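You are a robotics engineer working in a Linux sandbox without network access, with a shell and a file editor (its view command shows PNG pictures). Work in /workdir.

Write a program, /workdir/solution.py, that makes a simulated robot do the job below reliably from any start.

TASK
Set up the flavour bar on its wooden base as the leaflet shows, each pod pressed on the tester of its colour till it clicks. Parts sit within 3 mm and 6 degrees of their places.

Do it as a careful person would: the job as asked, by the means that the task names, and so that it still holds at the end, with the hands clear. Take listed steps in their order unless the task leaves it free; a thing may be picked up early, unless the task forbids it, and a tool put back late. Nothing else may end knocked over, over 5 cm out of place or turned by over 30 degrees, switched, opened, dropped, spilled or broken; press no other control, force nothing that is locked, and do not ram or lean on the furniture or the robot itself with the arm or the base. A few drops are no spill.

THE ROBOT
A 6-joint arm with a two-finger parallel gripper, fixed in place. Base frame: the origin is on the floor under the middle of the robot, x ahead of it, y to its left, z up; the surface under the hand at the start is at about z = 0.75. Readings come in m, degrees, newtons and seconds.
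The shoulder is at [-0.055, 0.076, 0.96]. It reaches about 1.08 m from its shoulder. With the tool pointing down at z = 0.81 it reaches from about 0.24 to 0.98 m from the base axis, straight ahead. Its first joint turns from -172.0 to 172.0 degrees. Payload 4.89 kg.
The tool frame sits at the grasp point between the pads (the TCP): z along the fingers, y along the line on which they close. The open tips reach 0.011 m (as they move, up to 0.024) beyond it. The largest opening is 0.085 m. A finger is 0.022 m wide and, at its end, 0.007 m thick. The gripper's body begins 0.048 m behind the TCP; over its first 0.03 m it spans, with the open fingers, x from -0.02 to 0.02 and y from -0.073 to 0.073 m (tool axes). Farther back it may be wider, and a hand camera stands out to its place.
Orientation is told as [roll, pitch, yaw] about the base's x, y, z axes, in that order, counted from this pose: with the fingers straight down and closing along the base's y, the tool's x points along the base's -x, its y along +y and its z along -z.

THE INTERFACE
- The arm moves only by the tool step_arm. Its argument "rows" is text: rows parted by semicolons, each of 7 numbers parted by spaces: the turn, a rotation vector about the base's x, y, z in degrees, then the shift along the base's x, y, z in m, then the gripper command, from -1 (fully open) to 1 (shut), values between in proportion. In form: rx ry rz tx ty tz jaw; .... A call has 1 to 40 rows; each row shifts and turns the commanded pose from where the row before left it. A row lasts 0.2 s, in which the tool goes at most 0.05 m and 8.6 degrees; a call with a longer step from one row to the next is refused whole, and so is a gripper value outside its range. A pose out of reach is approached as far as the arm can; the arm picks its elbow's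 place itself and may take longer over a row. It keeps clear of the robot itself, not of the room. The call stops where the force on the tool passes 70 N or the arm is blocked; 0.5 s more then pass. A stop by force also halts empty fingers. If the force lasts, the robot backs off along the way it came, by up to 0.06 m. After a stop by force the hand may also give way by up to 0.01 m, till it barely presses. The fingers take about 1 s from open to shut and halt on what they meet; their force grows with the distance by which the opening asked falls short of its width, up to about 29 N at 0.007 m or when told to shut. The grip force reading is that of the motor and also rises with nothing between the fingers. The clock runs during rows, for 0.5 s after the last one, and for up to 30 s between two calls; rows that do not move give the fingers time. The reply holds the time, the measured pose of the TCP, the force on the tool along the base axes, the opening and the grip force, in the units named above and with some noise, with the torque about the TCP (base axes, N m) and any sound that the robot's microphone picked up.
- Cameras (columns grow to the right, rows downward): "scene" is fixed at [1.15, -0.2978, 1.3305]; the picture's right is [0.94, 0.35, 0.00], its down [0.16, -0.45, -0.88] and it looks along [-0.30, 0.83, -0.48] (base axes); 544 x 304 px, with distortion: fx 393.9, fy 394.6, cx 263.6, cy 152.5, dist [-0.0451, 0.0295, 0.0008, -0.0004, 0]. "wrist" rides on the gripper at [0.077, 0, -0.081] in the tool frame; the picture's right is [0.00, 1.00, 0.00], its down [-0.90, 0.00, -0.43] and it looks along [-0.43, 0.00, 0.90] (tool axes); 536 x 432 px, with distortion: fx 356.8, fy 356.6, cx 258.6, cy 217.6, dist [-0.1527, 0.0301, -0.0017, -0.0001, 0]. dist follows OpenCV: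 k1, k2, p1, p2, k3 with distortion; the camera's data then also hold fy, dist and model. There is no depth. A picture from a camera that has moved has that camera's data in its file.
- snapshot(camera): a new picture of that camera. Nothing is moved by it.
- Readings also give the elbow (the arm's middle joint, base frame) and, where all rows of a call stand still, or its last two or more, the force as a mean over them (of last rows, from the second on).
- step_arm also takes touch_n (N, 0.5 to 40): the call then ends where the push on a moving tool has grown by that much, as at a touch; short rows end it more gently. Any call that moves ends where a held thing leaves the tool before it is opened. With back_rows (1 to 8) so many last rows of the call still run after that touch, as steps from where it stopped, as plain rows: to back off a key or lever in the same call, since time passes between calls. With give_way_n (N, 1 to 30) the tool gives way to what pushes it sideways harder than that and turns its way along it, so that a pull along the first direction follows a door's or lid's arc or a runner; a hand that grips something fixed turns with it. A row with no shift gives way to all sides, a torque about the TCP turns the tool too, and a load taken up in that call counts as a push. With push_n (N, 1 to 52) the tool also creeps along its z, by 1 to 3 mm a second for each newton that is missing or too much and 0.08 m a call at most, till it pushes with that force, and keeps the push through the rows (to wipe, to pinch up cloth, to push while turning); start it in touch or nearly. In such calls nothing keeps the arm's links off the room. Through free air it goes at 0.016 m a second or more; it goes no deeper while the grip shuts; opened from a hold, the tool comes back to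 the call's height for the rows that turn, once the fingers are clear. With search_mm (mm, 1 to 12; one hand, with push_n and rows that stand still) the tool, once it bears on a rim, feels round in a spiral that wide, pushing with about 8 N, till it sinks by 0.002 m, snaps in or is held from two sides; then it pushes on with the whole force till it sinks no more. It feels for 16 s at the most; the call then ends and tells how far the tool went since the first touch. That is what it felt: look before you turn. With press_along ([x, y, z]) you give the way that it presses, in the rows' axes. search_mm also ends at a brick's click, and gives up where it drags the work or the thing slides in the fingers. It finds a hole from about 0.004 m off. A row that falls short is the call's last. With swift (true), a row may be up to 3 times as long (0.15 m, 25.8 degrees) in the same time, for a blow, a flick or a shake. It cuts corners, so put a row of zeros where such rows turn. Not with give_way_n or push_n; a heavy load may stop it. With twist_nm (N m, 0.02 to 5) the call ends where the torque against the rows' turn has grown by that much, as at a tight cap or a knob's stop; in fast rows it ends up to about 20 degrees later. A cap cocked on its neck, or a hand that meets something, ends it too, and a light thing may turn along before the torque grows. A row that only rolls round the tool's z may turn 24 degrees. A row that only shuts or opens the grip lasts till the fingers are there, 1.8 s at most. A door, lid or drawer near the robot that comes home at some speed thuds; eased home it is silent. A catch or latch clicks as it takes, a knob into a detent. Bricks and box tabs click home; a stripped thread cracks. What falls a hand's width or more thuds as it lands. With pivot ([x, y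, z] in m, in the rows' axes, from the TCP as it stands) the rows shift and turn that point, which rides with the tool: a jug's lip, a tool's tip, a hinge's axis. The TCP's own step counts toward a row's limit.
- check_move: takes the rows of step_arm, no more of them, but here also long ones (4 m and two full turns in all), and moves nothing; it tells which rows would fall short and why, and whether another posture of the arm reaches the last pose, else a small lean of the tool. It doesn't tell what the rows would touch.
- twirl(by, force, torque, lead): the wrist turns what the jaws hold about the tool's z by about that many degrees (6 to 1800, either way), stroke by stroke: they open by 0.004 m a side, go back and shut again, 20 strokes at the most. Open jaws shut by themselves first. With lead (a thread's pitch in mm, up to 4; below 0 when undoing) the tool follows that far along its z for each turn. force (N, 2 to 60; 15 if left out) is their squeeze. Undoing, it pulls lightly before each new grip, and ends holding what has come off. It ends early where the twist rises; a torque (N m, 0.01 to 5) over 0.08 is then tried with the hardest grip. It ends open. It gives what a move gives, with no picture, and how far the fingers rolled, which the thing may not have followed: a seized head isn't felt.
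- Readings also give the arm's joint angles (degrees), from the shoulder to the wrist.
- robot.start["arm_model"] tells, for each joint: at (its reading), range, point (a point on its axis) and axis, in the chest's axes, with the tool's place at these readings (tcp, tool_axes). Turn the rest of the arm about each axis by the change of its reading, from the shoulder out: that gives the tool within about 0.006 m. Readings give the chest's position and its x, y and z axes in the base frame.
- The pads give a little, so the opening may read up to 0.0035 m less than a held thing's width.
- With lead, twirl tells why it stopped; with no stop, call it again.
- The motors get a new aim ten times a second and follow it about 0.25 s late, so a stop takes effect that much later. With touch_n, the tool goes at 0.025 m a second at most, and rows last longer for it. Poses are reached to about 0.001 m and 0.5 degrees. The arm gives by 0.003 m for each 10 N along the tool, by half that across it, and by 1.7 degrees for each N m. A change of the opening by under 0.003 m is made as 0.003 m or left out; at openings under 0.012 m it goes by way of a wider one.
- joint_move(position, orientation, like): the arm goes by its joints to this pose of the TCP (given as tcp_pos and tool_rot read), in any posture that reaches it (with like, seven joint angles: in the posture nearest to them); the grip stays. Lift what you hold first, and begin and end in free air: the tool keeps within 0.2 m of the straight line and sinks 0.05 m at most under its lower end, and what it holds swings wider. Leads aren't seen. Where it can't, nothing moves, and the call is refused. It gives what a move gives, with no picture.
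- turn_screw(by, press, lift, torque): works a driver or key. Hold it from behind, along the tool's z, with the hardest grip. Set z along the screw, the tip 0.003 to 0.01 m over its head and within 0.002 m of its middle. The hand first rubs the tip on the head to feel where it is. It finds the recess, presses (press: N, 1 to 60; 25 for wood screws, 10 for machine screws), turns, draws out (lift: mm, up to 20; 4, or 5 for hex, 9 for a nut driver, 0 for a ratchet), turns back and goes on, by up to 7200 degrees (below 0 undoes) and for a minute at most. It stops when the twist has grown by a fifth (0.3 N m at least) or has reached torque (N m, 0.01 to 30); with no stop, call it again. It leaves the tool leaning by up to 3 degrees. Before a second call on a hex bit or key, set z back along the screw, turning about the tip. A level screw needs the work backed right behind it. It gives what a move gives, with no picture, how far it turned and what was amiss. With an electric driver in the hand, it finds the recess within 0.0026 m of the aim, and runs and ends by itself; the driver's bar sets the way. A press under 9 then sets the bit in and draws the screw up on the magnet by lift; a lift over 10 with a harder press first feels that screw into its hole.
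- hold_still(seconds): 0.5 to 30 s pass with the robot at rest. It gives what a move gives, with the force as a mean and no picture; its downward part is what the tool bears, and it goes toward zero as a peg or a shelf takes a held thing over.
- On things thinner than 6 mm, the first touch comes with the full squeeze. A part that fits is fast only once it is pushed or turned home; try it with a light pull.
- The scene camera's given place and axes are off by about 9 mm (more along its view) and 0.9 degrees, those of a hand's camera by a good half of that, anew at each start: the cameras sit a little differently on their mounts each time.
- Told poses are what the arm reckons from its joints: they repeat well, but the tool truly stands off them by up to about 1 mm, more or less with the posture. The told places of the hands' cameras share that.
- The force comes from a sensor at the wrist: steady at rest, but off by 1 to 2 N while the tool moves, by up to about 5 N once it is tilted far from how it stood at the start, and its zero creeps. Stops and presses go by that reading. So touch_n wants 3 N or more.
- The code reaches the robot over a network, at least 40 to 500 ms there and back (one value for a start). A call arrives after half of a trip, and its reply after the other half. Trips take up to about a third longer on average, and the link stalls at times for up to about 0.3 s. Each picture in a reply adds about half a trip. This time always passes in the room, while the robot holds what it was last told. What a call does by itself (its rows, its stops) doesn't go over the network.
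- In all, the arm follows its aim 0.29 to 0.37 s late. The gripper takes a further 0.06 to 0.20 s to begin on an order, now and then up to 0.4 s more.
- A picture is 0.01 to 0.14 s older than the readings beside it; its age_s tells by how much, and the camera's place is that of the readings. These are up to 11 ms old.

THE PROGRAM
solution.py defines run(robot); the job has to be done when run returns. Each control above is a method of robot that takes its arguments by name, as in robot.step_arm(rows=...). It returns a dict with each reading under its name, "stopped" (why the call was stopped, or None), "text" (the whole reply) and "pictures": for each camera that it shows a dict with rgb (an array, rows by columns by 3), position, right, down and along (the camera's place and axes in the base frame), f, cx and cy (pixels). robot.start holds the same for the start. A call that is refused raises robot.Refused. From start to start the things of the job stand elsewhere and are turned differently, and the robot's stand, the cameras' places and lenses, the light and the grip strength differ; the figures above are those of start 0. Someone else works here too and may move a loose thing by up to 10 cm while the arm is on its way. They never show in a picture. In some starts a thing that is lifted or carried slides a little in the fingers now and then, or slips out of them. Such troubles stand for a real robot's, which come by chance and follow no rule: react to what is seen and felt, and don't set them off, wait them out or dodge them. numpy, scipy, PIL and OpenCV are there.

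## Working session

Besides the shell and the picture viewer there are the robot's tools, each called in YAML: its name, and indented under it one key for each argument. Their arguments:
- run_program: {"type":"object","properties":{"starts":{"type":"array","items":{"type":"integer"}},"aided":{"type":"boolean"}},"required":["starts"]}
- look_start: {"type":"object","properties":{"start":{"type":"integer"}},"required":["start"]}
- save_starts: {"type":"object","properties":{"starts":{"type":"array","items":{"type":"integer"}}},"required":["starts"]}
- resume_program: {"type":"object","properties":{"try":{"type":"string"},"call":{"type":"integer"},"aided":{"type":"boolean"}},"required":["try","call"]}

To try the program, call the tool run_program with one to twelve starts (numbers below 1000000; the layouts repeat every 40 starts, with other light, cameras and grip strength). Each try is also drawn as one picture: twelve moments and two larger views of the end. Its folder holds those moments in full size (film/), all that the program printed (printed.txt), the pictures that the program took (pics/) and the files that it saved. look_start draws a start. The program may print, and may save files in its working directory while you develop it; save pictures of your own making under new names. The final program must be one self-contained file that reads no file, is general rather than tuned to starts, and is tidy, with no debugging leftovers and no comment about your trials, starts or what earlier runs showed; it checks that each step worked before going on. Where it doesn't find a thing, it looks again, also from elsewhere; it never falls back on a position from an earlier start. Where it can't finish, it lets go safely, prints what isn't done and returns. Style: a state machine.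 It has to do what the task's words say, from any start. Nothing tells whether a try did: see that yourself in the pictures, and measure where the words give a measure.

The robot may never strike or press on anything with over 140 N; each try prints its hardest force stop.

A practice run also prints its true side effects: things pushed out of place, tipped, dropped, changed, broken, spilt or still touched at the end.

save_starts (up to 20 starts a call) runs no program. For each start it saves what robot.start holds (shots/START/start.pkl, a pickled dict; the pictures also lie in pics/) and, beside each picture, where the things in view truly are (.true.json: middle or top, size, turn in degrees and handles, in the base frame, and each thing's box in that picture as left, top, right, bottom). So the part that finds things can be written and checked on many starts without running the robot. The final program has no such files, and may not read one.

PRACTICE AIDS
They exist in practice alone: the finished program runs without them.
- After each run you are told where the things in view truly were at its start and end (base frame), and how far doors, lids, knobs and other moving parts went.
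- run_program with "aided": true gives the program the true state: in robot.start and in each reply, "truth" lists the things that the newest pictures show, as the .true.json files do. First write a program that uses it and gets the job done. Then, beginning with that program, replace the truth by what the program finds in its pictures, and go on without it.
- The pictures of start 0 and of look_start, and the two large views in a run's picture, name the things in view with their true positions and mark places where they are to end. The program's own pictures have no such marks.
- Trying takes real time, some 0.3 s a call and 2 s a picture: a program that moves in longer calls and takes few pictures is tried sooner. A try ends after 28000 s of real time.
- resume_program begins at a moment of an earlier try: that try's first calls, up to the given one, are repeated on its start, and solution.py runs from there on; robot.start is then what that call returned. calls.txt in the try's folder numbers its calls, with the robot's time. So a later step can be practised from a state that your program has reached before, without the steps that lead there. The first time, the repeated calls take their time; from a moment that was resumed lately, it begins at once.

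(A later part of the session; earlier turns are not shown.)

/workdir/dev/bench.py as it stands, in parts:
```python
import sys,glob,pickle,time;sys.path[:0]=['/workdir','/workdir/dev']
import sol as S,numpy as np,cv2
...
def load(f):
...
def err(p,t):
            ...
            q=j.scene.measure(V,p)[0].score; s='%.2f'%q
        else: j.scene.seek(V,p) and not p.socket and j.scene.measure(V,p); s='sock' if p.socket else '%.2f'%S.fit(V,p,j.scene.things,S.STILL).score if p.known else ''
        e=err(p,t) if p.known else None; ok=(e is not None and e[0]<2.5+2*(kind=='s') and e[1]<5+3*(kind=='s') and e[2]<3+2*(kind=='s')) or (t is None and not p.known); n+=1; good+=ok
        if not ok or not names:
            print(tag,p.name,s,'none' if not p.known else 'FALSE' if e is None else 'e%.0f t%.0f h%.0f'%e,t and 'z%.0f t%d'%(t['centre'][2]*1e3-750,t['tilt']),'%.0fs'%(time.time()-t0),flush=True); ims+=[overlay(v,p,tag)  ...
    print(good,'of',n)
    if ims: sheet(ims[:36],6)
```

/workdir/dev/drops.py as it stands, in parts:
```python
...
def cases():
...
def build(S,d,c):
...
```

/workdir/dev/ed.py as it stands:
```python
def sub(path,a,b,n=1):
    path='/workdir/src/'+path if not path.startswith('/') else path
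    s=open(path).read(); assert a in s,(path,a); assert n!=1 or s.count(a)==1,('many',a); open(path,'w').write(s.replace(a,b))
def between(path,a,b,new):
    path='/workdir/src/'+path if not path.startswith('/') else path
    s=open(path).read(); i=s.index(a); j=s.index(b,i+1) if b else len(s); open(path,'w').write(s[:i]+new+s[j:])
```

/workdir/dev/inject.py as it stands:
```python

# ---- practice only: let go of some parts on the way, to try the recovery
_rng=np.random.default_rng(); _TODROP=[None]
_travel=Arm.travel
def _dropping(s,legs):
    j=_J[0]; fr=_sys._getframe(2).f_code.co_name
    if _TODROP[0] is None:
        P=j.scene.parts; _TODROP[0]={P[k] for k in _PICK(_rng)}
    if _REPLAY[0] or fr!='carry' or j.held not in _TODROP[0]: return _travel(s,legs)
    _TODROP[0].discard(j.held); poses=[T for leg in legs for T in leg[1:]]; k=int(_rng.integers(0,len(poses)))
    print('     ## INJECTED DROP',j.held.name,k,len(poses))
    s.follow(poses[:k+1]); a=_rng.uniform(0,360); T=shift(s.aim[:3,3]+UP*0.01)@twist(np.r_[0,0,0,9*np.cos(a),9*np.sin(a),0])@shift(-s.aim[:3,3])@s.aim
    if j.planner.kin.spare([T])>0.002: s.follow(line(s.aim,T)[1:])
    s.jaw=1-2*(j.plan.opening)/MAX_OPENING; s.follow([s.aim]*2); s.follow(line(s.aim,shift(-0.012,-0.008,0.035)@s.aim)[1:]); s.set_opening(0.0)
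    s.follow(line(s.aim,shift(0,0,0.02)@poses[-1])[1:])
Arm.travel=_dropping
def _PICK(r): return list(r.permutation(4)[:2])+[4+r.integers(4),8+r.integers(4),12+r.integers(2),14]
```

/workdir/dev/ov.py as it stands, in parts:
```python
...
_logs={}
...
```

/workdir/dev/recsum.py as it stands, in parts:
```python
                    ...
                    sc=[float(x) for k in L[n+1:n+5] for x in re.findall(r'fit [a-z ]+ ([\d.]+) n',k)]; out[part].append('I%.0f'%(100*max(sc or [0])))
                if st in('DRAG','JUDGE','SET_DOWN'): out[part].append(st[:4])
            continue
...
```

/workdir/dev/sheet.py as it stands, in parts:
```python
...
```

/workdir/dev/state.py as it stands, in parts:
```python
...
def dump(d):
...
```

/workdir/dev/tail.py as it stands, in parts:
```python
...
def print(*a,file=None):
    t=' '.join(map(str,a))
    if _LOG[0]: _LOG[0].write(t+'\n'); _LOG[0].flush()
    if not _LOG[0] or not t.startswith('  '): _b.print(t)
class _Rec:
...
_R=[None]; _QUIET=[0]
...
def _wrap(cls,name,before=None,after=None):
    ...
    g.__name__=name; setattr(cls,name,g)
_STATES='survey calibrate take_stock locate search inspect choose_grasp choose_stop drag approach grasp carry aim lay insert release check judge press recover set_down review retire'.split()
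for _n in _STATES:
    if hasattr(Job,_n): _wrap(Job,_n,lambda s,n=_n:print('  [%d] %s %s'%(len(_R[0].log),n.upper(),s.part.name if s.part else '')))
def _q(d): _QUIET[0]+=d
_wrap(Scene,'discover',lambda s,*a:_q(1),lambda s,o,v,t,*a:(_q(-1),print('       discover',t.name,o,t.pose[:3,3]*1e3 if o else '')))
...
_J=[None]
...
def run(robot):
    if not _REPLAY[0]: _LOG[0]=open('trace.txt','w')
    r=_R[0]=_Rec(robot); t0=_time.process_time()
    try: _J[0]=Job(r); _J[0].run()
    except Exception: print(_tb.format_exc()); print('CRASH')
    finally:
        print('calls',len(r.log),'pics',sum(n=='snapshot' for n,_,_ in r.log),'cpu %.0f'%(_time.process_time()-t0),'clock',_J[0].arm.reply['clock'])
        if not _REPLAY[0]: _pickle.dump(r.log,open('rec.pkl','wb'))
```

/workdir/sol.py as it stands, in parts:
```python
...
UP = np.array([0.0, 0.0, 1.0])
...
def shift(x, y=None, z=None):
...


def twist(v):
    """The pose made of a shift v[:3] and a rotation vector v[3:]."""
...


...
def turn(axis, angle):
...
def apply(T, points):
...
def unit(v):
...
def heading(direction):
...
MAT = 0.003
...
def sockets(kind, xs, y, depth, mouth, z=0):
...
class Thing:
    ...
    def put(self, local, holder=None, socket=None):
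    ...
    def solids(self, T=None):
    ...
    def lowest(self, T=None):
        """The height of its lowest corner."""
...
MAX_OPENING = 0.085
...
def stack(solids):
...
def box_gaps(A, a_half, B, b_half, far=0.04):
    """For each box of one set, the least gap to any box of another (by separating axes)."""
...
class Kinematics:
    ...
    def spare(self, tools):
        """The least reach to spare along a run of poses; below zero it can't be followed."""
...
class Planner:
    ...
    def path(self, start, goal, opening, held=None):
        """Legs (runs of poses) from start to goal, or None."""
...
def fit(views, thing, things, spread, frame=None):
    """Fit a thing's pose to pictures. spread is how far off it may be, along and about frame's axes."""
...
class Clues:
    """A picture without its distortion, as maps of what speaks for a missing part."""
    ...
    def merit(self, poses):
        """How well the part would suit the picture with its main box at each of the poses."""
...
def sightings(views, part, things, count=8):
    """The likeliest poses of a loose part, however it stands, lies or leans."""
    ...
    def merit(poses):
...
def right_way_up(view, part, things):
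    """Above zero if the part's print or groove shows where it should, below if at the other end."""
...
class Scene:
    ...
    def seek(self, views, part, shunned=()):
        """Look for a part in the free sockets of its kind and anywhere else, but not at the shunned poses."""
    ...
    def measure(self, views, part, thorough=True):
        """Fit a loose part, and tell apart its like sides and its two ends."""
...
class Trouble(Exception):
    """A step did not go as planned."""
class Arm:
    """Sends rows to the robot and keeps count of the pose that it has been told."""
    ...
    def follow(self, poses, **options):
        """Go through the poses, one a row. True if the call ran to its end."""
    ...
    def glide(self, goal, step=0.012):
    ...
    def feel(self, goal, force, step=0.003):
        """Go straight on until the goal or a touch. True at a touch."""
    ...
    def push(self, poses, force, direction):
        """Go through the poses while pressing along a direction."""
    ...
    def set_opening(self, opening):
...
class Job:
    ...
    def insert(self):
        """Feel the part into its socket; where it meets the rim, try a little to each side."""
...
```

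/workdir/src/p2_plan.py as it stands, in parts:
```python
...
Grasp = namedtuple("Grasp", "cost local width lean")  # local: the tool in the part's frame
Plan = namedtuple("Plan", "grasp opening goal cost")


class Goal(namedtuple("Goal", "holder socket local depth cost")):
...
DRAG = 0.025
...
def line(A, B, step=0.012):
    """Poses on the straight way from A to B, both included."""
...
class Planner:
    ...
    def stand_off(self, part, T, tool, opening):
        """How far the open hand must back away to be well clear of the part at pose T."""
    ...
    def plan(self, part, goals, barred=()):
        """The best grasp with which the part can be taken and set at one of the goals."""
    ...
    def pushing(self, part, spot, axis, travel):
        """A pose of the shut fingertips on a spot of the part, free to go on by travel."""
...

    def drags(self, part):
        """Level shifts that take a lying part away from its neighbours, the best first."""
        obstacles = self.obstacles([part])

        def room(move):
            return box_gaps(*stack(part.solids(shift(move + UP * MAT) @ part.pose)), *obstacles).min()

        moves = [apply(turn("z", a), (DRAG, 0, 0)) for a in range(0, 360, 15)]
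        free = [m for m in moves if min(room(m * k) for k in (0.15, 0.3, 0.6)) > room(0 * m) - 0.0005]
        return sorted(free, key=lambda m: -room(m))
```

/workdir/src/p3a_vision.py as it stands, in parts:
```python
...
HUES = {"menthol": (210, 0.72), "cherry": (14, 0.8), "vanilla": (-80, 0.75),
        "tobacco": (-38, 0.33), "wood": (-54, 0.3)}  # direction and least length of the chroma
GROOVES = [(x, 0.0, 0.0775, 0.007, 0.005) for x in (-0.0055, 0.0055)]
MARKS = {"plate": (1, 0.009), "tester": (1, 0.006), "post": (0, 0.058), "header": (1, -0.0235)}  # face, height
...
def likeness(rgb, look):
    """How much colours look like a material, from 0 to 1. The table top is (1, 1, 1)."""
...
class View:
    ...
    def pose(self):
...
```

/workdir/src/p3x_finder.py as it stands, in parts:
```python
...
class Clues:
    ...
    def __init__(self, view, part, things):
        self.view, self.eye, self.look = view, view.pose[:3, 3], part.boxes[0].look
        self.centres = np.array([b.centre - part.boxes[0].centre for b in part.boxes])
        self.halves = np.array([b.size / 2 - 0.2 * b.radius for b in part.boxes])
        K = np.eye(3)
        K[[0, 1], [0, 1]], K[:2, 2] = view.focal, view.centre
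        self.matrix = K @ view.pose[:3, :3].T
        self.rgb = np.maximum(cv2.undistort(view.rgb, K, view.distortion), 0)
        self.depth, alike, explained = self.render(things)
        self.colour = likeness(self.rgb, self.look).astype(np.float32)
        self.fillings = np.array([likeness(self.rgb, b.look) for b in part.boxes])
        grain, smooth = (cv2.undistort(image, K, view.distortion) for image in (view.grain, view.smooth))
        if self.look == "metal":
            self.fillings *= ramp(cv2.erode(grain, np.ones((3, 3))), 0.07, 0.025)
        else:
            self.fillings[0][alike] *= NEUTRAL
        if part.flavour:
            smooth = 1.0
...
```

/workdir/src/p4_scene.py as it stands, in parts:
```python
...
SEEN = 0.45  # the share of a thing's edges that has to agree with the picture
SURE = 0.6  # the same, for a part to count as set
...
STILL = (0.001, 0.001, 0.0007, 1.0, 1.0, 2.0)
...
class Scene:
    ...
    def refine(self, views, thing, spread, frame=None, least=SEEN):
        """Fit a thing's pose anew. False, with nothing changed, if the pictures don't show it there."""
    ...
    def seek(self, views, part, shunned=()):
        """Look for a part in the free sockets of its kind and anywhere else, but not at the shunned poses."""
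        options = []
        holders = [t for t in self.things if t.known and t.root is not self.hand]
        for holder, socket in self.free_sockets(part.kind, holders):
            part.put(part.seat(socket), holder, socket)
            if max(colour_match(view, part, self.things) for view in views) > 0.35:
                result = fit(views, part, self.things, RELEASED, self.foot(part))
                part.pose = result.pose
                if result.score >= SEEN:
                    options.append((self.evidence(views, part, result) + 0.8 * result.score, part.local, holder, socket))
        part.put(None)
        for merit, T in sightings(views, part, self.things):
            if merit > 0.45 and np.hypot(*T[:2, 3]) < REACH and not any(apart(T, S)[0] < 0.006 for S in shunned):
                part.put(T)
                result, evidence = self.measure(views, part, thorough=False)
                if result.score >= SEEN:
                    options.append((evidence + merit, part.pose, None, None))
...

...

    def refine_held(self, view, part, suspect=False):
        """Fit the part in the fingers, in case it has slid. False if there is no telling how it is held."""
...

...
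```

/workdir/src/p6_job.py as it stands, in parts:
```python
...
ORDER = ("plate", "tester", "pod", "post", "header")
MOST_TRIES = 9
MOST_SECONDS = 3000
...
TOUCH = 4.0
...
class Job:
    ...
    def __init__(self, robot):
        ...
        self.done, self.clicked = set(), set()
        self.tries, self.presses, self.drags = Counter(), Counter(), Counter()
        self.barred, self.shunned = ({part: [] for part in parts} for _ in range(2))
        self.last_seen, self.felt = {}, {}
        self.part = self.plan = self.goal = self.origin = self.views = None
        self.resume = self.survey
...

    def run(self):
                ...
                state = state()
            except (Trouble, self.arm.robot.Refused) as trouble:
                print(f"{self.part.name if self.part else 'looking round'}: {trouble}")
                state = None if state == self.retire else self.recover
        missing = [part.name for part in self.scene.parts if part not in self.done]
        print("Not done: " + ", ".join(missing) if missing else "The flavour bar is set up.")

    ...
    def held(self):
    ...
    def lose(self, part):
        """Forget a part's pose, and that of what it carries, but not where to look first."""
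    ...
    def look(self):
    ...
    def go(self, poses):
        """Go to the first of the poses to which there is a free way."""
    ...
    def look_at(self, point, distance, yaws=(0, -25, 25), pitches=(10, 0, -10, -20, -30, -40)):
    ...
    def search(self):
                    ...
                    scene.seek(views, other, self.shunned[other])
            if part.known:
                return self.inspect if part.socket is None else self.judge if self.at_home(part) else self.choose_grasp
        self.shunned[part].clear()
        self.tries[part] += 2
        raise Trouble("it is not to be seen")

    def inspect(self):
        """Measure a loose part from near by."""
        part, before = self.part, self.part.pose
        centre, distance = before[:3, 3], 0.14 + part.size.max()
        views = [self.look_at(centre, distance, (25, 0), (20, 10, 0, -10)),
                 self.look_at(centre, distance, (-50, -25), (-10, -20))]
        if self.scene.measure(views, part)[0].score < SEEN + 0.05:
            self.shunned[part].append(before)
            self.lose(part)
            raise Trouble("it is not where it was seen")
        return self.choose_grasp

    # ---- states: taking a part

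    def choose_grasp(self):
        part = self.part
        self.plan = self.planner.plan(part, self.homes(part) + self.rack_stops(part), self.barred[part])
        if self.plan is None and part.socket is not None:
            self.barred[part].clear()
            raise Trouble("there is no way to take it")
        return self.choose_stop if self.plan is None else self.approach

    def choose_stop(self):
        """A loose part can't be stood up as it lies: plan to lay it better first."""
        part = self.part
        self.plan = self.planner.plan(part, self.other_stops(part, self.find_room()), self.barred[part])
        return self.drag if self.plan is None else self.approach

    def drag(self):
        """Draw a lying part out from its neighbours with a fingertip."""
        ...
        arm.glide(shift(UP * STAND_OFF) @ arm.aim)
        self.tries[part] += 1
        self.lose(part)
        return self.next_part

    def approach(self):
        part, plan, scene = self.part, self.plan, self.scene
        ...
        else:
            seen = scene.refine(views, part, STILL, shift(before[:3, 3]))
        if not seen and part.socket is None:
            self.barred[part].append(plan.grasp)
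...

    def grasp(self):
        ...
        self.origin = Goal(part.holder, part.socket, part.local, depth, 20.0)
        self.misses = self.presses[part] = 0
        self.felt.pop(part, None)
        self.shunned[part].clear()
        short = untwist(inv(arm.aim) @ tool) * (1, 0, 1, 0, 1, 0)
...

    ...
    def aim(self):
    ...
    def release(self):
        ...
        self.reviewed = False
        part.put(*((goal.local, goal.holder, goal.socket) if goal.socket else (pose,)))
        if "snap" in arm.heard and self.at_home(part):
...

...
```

```bash
cd /workdir/dev; export OMP_NUM_THREADS=1; cat ov.py | head -20; python3 - <<'E'
from drops import *
import sol as S,ov
for n,(d,c) in enumerate(cases()):
    views,t,things=build(S,d,c); log=ov._logs[d]
    st=dict(things=c['things'],mount=views[0].lens.mount,white=views[0].lens.white,part=c['k'])
    pics=[(log[i][2]['pictures']['wrist'],v.tool,v.opening) for i,v in zip(c['idx'],views)]
    pickle.dump(dict(c=st,pics=pics[:3],close=pics[3:],truth=c['truth'],n=1,name=c['name']),open('bench/012_%02d_0000_s.pkl'%n,'wb'))
E
python3 - <<'E'
import sys; sys.path.insert(0,'/workdir/dev')
from ed import *
sub('/workdir/dev/bench.py',"else: j.scene.seek(V,p) and not p.socket and j.scene.measure(V,p); s='sock' if p.socket else '%.2f'%S.fit(V,p,j.scene.things,S.STILL).score if p.known else ''",
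"""else:
            p.put(None); s=''
            if j.scene.seek(V,p): s='sock' if p.socket else '%.2f/%.2f'%(lambda r:(r[0].score,r[1]))(j.scene.measure(V,p))
            if p.known and not p.socket: s+=' m%.2f'%sum(S.right_way_up(v,p,j.scene.things) for v in V)""")
sub('/workdir/dev/bench.py',"        if not ok or not names:","        if ok and p.known and p.kind in('post','header'): oks.append(p.kind[0]+s)\n        if not ok or not names:")
sub('/workdir/dev/bench.py',"seen=[]","seen=[]; oks=[]")
sub('/workdir/dev/bench.py',"print(good,'of',n)","print(good,'of',n,*oks)")
E
(timeout 570 python3 bench.py s post > /tmp/b1 &) ; timeout 570 python3 bench.py s header; sleep 200; cat /tmp/b1
```

```text
"""ov.py RUNDIR call:name[:k] ...  overlays of fits made after that many calls (k-th such fit)"""
from replay import *
import cv2,numpy as np,importlib.util,os
from sheet import sheet
def load(path):
    sp=importlib.util.spec_from_file_location('own',path); S=importlib.util.module_from_spec(sp); sp.loader.exec_module(S); return S
def harvest(d):
    """all fits of a run (with its own program), as self-contained cases"""
    import copy,io,contextlib
    f=d+'/fits.pkl'
    if os.path.exists(f): return pickle.load(open(f,'rb'))
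    S=load(d+'/solution.py'); S._REPLAY[0]=True; out=[]; f0=S.fit; R=Replay(d); init=S.View.__init__
    def vinit(s,*a): init(s,*a); s.call=R.i
    S.View.__init__=vinit
    def fit(views,thing,things,spread,frame=None):
        r=f0(views,thing,things,spread,frame)
        st=[(t.kind,t.flavour,t.local,None if t.holder is None else things.index(t.holder),None if t.socket is None else t.holder.sockets.index(t.socket)) for t in things]
        fr=sys._getframe(1); chain=[]
        while fr: chain.append(fr.f_code.co_name); fr=fr.f_back
        out.append(dict(call=R.i+1,state=[c for c in chain if c in S._STATES][0],quiet=S._QUIET[0],views=[(v.call,v.tool,v.opening) for v in views],mount=views[0].lens.mount.copy(),white=views[0].lens.white,things=st,k=things.index(thing),name=thing.name,spread=spread,frame=frame,pose=r.pose,score=r.score,count=r.count))
16_0000 header 0.63/1.07 m0.30 e12 t4 h0 z18 t88 7s
7_0965 header sock FALSE None 4s
7_0982 header  none z51 t0 4s
9_0699 header  none z34 t90 4s
11 of 15 h0.63/1.30 m0.40 h0.96/1.64 m1.04 h0.79/1.46 m0.23 h0.95/1.56 m0.73 h0.98/1.61 m0.51 h0.97/1.58 m0.46 h0.95/1.57 m0.47 h0.83/1.38 m0.55 h0.66/1.20 m0.16 h0.89/1.47 m0.62 h0.95/1.57 m0.72
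22_0000 post 0.82/1.55 m0.14 e96 t0 h0 z80 t0 16s
30_0000 post 0.79/1.54 m0.71 e187 t90 h137 z12 t90 18s
3_0922 post 0.73/1.39 m0.48 e5 t1 h0 z60 t66 16s
3_0928 post 0.65/1.24 m0.13 FALSE None 20s
5_0530 post  none z56 t69 5s
5_0536 post 0.58/1.13 m0.18 FALSE None 27s
5_0574 post 0.53/1.05 m-0.02 FALSE None 25s
```

```bash
cd /workdir/dev; export OMP_NUM_THREADS=1; sleep 120; tail -n +8 /tmp/b1; timeout 400 python3 bench.py s 012_16 012_22 012_30 7_0982 5_0530 9_0699
```

```text
5_0591 post 0.63/0.63 m0.00 FALSE None 14s
7_0820 post 0.79/1.25 m0.00 e4 t2 h7 z27 t78 21s
16_0000 header 0.63/1.07 m0.30 e12 t4 h0 z18 t88 9s
22_0000 post 0.82/1.55 m0.14 e96 t0 h0 z80 t0 20s
30_0000 post 0.79/1.54 m0.71 e187 t90 h137 z12 t90 22s
5_0530 post  none z56 t69 4s
7_0982 header  none z51 t0 5s
9_0699 header  none z34 t90 5s
0 of 6
```

View /workdir/v/a.png

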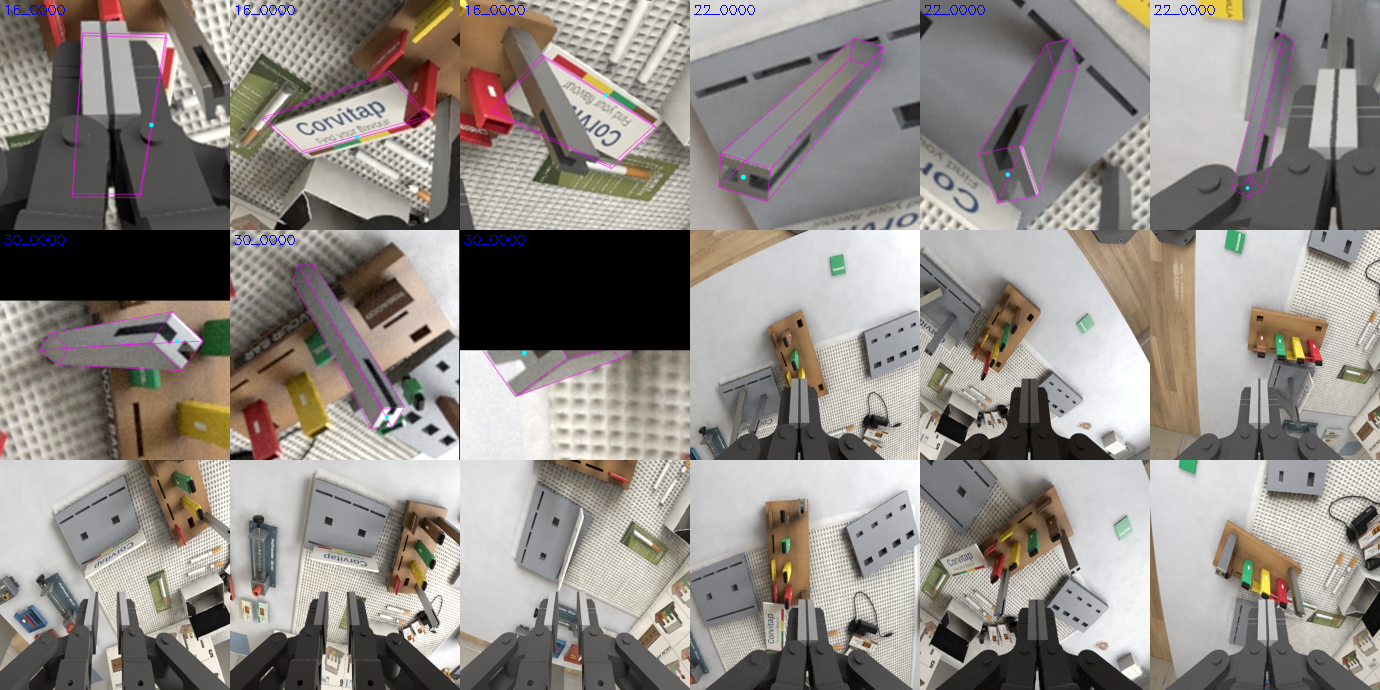

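```bash
cd /workdir/dev; export OMP_NUM_THREADS=1; tail -n 3 /tmp/b1 | cut -c1-900; cat > pt.py <<'E'
from bench import *
from sol import *
for f in sys.argv[1:]:
    j,V,t=load(glob.glob('bench/*%s*_s.pkl'%f)[0]); p=j.part; sc=j.scene; p.put(None); print(f,t['yaw'],t['tilt'])
    for m,T in sightings(V,p,sc.things)[:5]:
        p.put(T); e=err(p,t); r,ev=sc.measure(V,p,False); print('  %.2f e%.0f t%.0f h%.0f'%(m,*e),'-> %.2f %.2f e%.0f t%.0f h%.0f'%(r.score,ev,*err(p,t)),'m%.2f'%sum(right_way_up(v,p,sc.things) for v in V))
    p.put(None)
    if t['tilt']==0:
        C=[Clues(v,p,sc.things) for v in V]; T=shift(np.array(t['centre']))@turn('z',t['yaw']); print('true',[c.merit(T[None]).round(2) for c in C]); p.put(T); print(sc.measure(V,p,False)[0][1:])
E
python3 pt.py 7_0982 9_0699 012_16 5_0530
```

```text
5_0574 post 0.53/1.05 m-0.02 FALSE None 25s
5_0591 post 0.63/0.63 m0.00 FALSE None 14s
7_0820 post 0.79/1.25 m0.00 e4 t2 h7 z27 t78 21s
7_0982 -40.0 0
  0.48 e143 t85 h49 -> 0.42 1.11 e147 t90 h53 m0.15
  0.48 e145 t95 h50 -> 0.43 1.12 e147 t90 h53 m0.15
  0.47 e143 t88 h54 -> 0.44 0.99 e144 t90 h54 m0.00
  0.47 e140 t89 h55 -> 0.43 0.99 e144 t90 h54 m0.02
  0.46 e138 t92 h52 -> 0.44 1.00 e144 t90 h54 m0.02
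true [array([0.55]), array([0.52]), array([0.62])]
(0.9086302285815101, 245)
9_0699 -156.0 90
  0.46 e205 t43 h4 -> 0.43 0.87 e202 t90 h1 m0.34
  0.45 e184 t82 h8 -> 0.43 1.02 e182 t90 h0 m0.28
  0.45 e201 t51 h3 -> 0.46 0.92 e199 t90 h1 m0.44
  0.44 e9 t1 h1 -> 0.61 1.15 e10 t0 h0 m0.20
  0.44 e192 t67 h2 -> 0.38 0.92 e185 t90 h1 m0.14
012_16 -157.0 88
  0.51 e13 t19 h15 -> 0.57 1.00 e14 t21 h17 m0.43
  0.48 e7 t19 h14 -> 0.53 0.63 e6 t20 h8 m0.13
  0.47 e6 t19 h8 -> 0.59 0.64 e5 t20 h7 m0.09
  0.47 e12 t0 h0 -> 0.62 1.06 e12 t1 h1 m0.25
  0.47 e3 t2 h3 -> 0.68 1.02 e3 t4 h5 m0.08
5_0530 -74.0 69
  0.41 e507 t39 h11 -> 0.41 1.02 e511 t21 h55 m0.13
  0.40 e477 t27 h36 -> 0.28 0.95 e479 t21 h55 m0.15
  0.40 e505 t4 h8 -> 0.40 1.09 e504 t21 h58 m0.31
  0.39 e62 t42 h4 -> 0.40 0.92 e63 t21 h59 m0.00
  0.39 e507 t3 h6 -> 0.54 0.62 e513 t2 h1 m0.00
```

```bash
cd /workdir; cat > /tmp/e8.py <<'E'
import sys; sys.path.insert(0,'/workdir/dev')
from ed import *
sub('p3a_vision.py','''"wood": (-54, 0.3)}  # direction and least length of the chroma''','''"wood": (-54, 0.3), "ink": (123, 0.5)}  # direction and length of the chroma''')
sub('p3x_finder.py','''        self.colour = likeness(''','''        if part.kind == "header":  # it can only be where its blue lettering shows
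            ink = cv2.blur(likeness(self.rgb, "ink").astype(np.float32), (5, 5))
            elsewhere = cv2.dilate(ink, np.ones((91, 91))) < 0.2
            alike, explained = alike | elsewhere, explained | elsewhere
        self.colour = likeness(''')
sub('p4_scene.py','if merit > 0.45 and','if merit > 0.42 and')
between('p2_plan.py','    def drags(self',None,'''    def drags(self, part):
        """Level shifts that take a loose part away from its neighbours, the best first."""
        obstacles = self.obstacles([part])

        def room(move):
            return box_gaps(*stack(part.solids(shift(move + UP * MAT) @ part.pose)), *obstacles).min()

        moves = [apply(turn("z", a), (DRAG, 0, 0)) for a in range(0, 360, 15)]
        free = [m for m in moves if min(room(m * k) for k in (0.15, 0.3, 0.6)) > room(0 * m) - 0.0005]
        return sorted(free, key=lambda m: -room(m))

    def nudges(self, part):
        """Ways to shift a loose part with the shut fingertips: pressing on its top, and pushing from behind."""
        body, half = part.solids()[0]
        middle, upward, longest = body[:3, 3], abs(body[2, :3]).argmax(), half.argmax()
        top = middle + body[:3, upward] * np.sign(body[2, upward]) * half[upward]
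        tall = abs(body[2, :3]) @ half * 2
        from_above, from_behind = [], []
        for move in self.drags(part):
            way = unit(move)
            if upward != 2 and half[upward] < 0.015:
                ahead = 0.6 * half[longest] * body[:3, longest] * np.sign(way @ body[:3, longest])
                tools = (self.pushing(part, spot, UP, move) for spot in (top, top + ahead))
                from_above += [Nudge(tool, move, True) for tool in tools if tool is not None][:1]
            if tall > 0.008:
                behind = middle - way * ((half / (abs(way @ body[:3, :3]) + 1e-9)).min() + 0.018)
                behind[2] = part.lowest() + max(0.005, 0.3 * tall)
                tool = self.pushing(part, behind, UP, move + way * 0.008)
                from_behind += [Nudge(tool, move + way * 0.008, False)] * (tool is not None)
        return [ways for ways in (from_above, from_behind) if ways]
''')
sub('p2_plan.py','''Plan = namedtuple("Plan", "grasp opening goal cost")
''','''Plan = namedtuple("Plan", "grasp opening goal cost")
Nudge = namedtuple("Nudge", "tool travel pressing")
''')
between('p6_job.py','    def drag(self):','    def approach(self):','''    def nudge(self):
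        """Shift a loose part out from its neighbours with the fingertips, in another way each time."""
        part, arm, count = self.part, self.arm, self.nudges[self.part]
        self.barred[part].clear()
        kinds = self.planner.nudges(part)
        if not kinds:
            self.shunned[part].append(part.pose)
            self.lose(part)
            raise Trouble("there is no room to take it")
        ways = kinds[count // 2 % len(kinds)]
        tool, travel, pressing = ways[2 * count % len(ways) if count > 2 else 0]
        self.nudges[part] += 1
        above = shift(UP * self.planner.stand_off(part, part.pose, tool, 0.0)) @ tool
        arm.set_opening(0.0)
        self.go([above])
        if not self.scene.still_there(self.look(), part, self.sights):
            raise Trouble("it is no longer where it was")
        arm.feel(shift(UP * -0.006 * pressing) @ tool, TOUCH)
        if pressing:
            arm.push([arm.aim] * 4 + line(arm.aim, shift(travel) @ arm.aim, 0.003), 5.0, -UP)
        else:
            arm.feel(shift(travel) @ arm.aim, TOUCH + 1)
            arm.glide(shift(-0.004 * unit(travel)) @ arm.aim)
        arm.glide(shift(UP * (above[2, 3] - arm.aim[2, 3])) @ arm.aim)
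        self.tries[part] += 1
        self.lose(part)
        return self.next_part

''')
sub('p6_job.py','return self.drag if','return self.nudge if')
sub('p6_job.py','self.presses, self.drags =','self.presses, self.nudges =')
sub('p6_job.py','self.origin = self.views = None','self.origin = self.views = self.sights = None')
sub('p6_job.py','MOST_TRIES = 9','MOST_TRIES = 15')
sub('p6_job.py','''            seen = scene.refine(views, part, STILL, shift(before[:3, 3]))
''','''            seen = scene.still_there(views[0], part, self.sights)
''')
sub('p4_scene.py','''    def refine_held(self''','''    def still_there(self, view, part, earlier):
        """Whether a new picture shows a loose part where the earlier ones did; its pose is fitted to them all."""
        frame = shift(part.pose[:3, 3])
        result = fit([view], part, self.things, STILL, frame)
        return (result.score >= SEEN - 0.08 or result.count < 12) and self.refine(earlier + [view], part, STILL, frame)

    def refine_held(self''')
between('p6_job.py','''            if part.known:
                return self.inspect if''','''        self.shunned[part].clear()
        self.tries[part] += 2''','''            if part.known:
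                return self.inspect if part.socket is None else self.locate
''')
between('p6_job.py','    def inspect(self):','    # ---- states: taking a part','''    def inspect(self):
        """Measure a loose part from near by; the last look is at the side that bears its marks."""
        part, scene, before = self.part, self.scene, self.part.pose
        centre, distance = before[:3, 3], 0.14 + part.size.max()
        swing = 15 * (self.tries[part] % 3 == 2)
        views = self.sights = [self.look_at(centre, distance, (25 - swing, 0), (20 - swing, 10, 0, -10)),
                               self.look_at(centre, distance, (-50 - swing, -25), (-10, -20))]
        result = scene.measure(views, part)[0]
        if result.score < 0.8 or part.kind in MARKS:
            face = part.pose[:3, MARKS.get(part.kind, (1,))[0]]
            yaw = (heading(face) - heading(centre) + 90) % 180 - 90 if abs(face[2]) < 0.7 else 70
            views.append(self.look_at(centre, distance, (yaw, 0.7 * yaw, 0.4 * yaw), (-20, -30, -10)))
            result = scene.measure(views, part)[0]
        if result.score < 0.75 and scene.seek(views, part, self.shunned[part]):
            if part.socket is not None:
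                return self.locate
            result = scene.measure(views, part)[0]
        if not part.known or result.score < SURE + 0.08 * (part.kind == "post"):
            self.shunned[part].append(before)
            self.last_seen.setdefault(part, centre)
            part.put(None)
            raise Trouble("it is not where it was seen")
        return self.choose_grasp

''')
sub('p4_scene.py','''        options = []
        holders = [t for t in self.things if t.known and t.root is not self.hand]
''','''        options, guesses = [], [(0.5, part.pose)] if part.known else []
        part.put(None)
        holders = [t for t in self.things if t.known and t.root is not self.hand]
''')
sub('p4_scene.py','in sightings(views, part, self.things):','in guesses + sightings(views, part, self.things):')
sub('p6_job.py','''            self.presses[part] = 0
            raise Trouble("it does not go home")
''','''            self.tries[part] += 1
            return self.choose_grasp if self.tries[part] < MOST_TRIES else self.next_part
''')
sub('p6_job.py','''            except (Trouble, self.arm.robot.Refused) as trouble:
                print(f"{self.part.name if self.part else 'looking round'}: {trouble}")
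                state = None if state == self.retire else self.recover
''','''            except (Trouble, ValueError, self.arm.robot.Refused) as trouble:
                print(f"{self.part.name if self.part else 'looking round'}: {trouble}")
                state = None if state in (self.retire, self.recover) else self.recover
''')
sub('p6_job.py','''        part.put(*((goal.local''','''        self.last_seen[part] = pose[:3, 3]
        part.put(*((goal.local''')
T='/workdir/dev/tail.py'
sub(T,'choose_stop drag','choose_stop nudge')
sub(T,"def _q(d):",'''_ST=[]
def _snap(j,name):
    T=j.scene.things
    _ST.append(dict(call=len(_R[0].log),state=name,part=T.index(j.part) if j.part else None,aim=j.arm.aim.copy(),reply={k:v for k,v in j.arm.reply.items() if k not in('truth','pictures')},mount=j.scene.lens.mount.copy(),white=j.scene.lens.white,
        things=[(t.kind,t.flavour,t.local,None if t.holder is None else T.index(t.holder),None if t.socket is None else t.holder.sockets.index(t.socket)) for t in T]))
for _n in _STATES: _wrap(Job,_n,lambda s,n=_n:_snap(s,n))
def _ms(s,o,v,p,*a):
    _q(-1)
    if not _QUIET[0]: print('       measure %s %d views %.2f/%.2f'%(p.name,len(v),o[0].score,o[1]),p.pose[:3,3]*1e3,'up',p.pose[2,:3]*10)
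_wrap(Scene,'measure',lambda s,*a:_q(1),_ms)
def _q(d):''')
sub(T,"_pickle.dump(r.log,open('rec.pkl','wb'))","_pickle.dump(r.log,open('rec.pkl','wb')); _pickle.dump(_ST,open('states.pkl','wb'))")
sub(T,"    t=' '.join(map(str,a))\n","    t=' '.join(map(str,a))\n    if isinstance(_sys.exc_info()[1],ValueError): t+=_tb.format_exc()[-900:]\n")
open('/workdir/dev/inject.py','w').write('''

# ---- practice only: let go of some parts on the way, to try the recovery
_rng=np.random.default_rng(); _TODROP=[None]
_travel=Arm.travel
def _dropping(s,legs):
    j=_J[0]; fr=_sys._getframe(2).f_code.co_name
    if _TODROP[0] is None:
        P=j.scene.parts; _TODROP[0]={P[k]:'carry' if _rng.random()<0.75 else 'aim' for k in _PICK(_rng)}
    if _REPLAY[0] or _TODROP[0].get(j.held)!=fr: return _travel(s,legs)
    del _TODROP[0][j.held]; poses=[T for leg in legs for T in leg[1:]]; k=int(_rng.integers(0,len(poses)))
    print('     ## INJECTED DROP',j.held.name,k,len(poses))
    if k: s.follow(poses[:k])
    a=_rng.uniform(0,360); T=shift(poses[k][:3,3]+UP*0.01)@twist(np.r_[0,0,0,9*np.cos(a),9*np.sin(a),0])@shift(-poses[k][:3,3])@poses[k]
    s.follow(line(s.aim,T if j.planner.kin.spare([T])>0.002 else poses[k],0.04)[1:])
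    s.jaw=1-2*(j.plan.opening)/MAX_OPENING; s.follow([s.aim]*2); s.follow(line(s.aim,shift(-0.012,-0.008,0.035)@s.aim)[1:]); s.set_opening(0.0)
    raise Trouble('the held thing left the tool')
Arm.travel=_dropping
def _PICK(r): return [r.integers(4),4+r.integers(4),8+r.integers(4),12+r.integers(2),14]
''')
R='/workdir/dev/recsum.py'
sub(R,"re.findall(r'fit [a-z ]+ ([\\d.]+) n',k)]; out[part].append('I%.0f'%(100*max(sc or [0])))","re.findall(r'measure [a-z ]+ \\d views ([\\d.]+)/',k)]; out[part].append('I%.0f'%(100*(sc or [0])[-1]))")
sub(R,"'DRAG','JUDGE'","'NUDGE','JUDGE'")
E
python3 /tmp/e8.py; ./build.sh inject; export OMP_NUM_THREADS=1; cd dev; (timeout 500 python3 planbench.py ../runs/015_start13 > /tmp/b1 2>&1 &); timeout 500 python3 bench.py s header; cat /tmp/b1
```

```text
08_0000 header  none z56 t3 3s
16_0000 header  none z18 t88 3s
13_0811 header sock e94 t10 h4 z57 t12 3s
3_1049 header  none z21 t71 3s
5_0640 header  none z23 t90 3s
7_0945 header  none z51 t0 3s
7_0965 header sock FALSE None 3s
7_0982 header  none z51 t0 4s
9_0699 header  none z34 t90 3s
9_0717 header  none z34 t90 3s
9_0747 header  none z20 t86 3s
4 of 15 h0.96/1.64 m1.04 h0.95/1.56 m0.73 h0.97/1.59 m0.46 h0.95/1.57 m0.47
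13[61] menthol plate low1 up[ 0.  -0.8 -0.6] 2s 15/20T(11) 45/45F(8) 
13[100] vanilla plate low2 up[ 0.   1.  -0.1] 1s 4/0T(11) 44/45(5) 
13[132] menthol plate low-0 up[ 0. -1.  0.] 0s 44/45F(8) 
13[150] vanilla plate low0 up[-0.1 -1.  -0.1] 2s 6/0T(11) 45/45F(8) 
13[200] vanilla plate low0 up[ 0.1 -1.  -0. ] 2s 5/0T(11) 45/45F(8) 
13[220] vanilla plate low0 up[ 0. -1.  0.] 0s 44/45F(8) 
13[238] vanilla plate low-2 up[-0.3  0.9  0. ] 2s 10/10T(11) 44/45(5) 
13[295] vanilla plate low0 up[0. 1. 0.] 0s 44/45(5) 
13[413] vanilla tester low19 up[-0.3  1.   0. ] 2s 14/0T(11) 44/45(4) 
13[707] post low1 up[0. 1. 0.] 1s 43/44(4) 
13[820] header low27 up[ 0.  -0.2  1. ] 18s DRAG DRAG DRAG DRAG LOOP
13[862] header low23 up[ 0.  -0.2 -1. ] 17s DRAG DRAG DRAG DRAG LOOP
```

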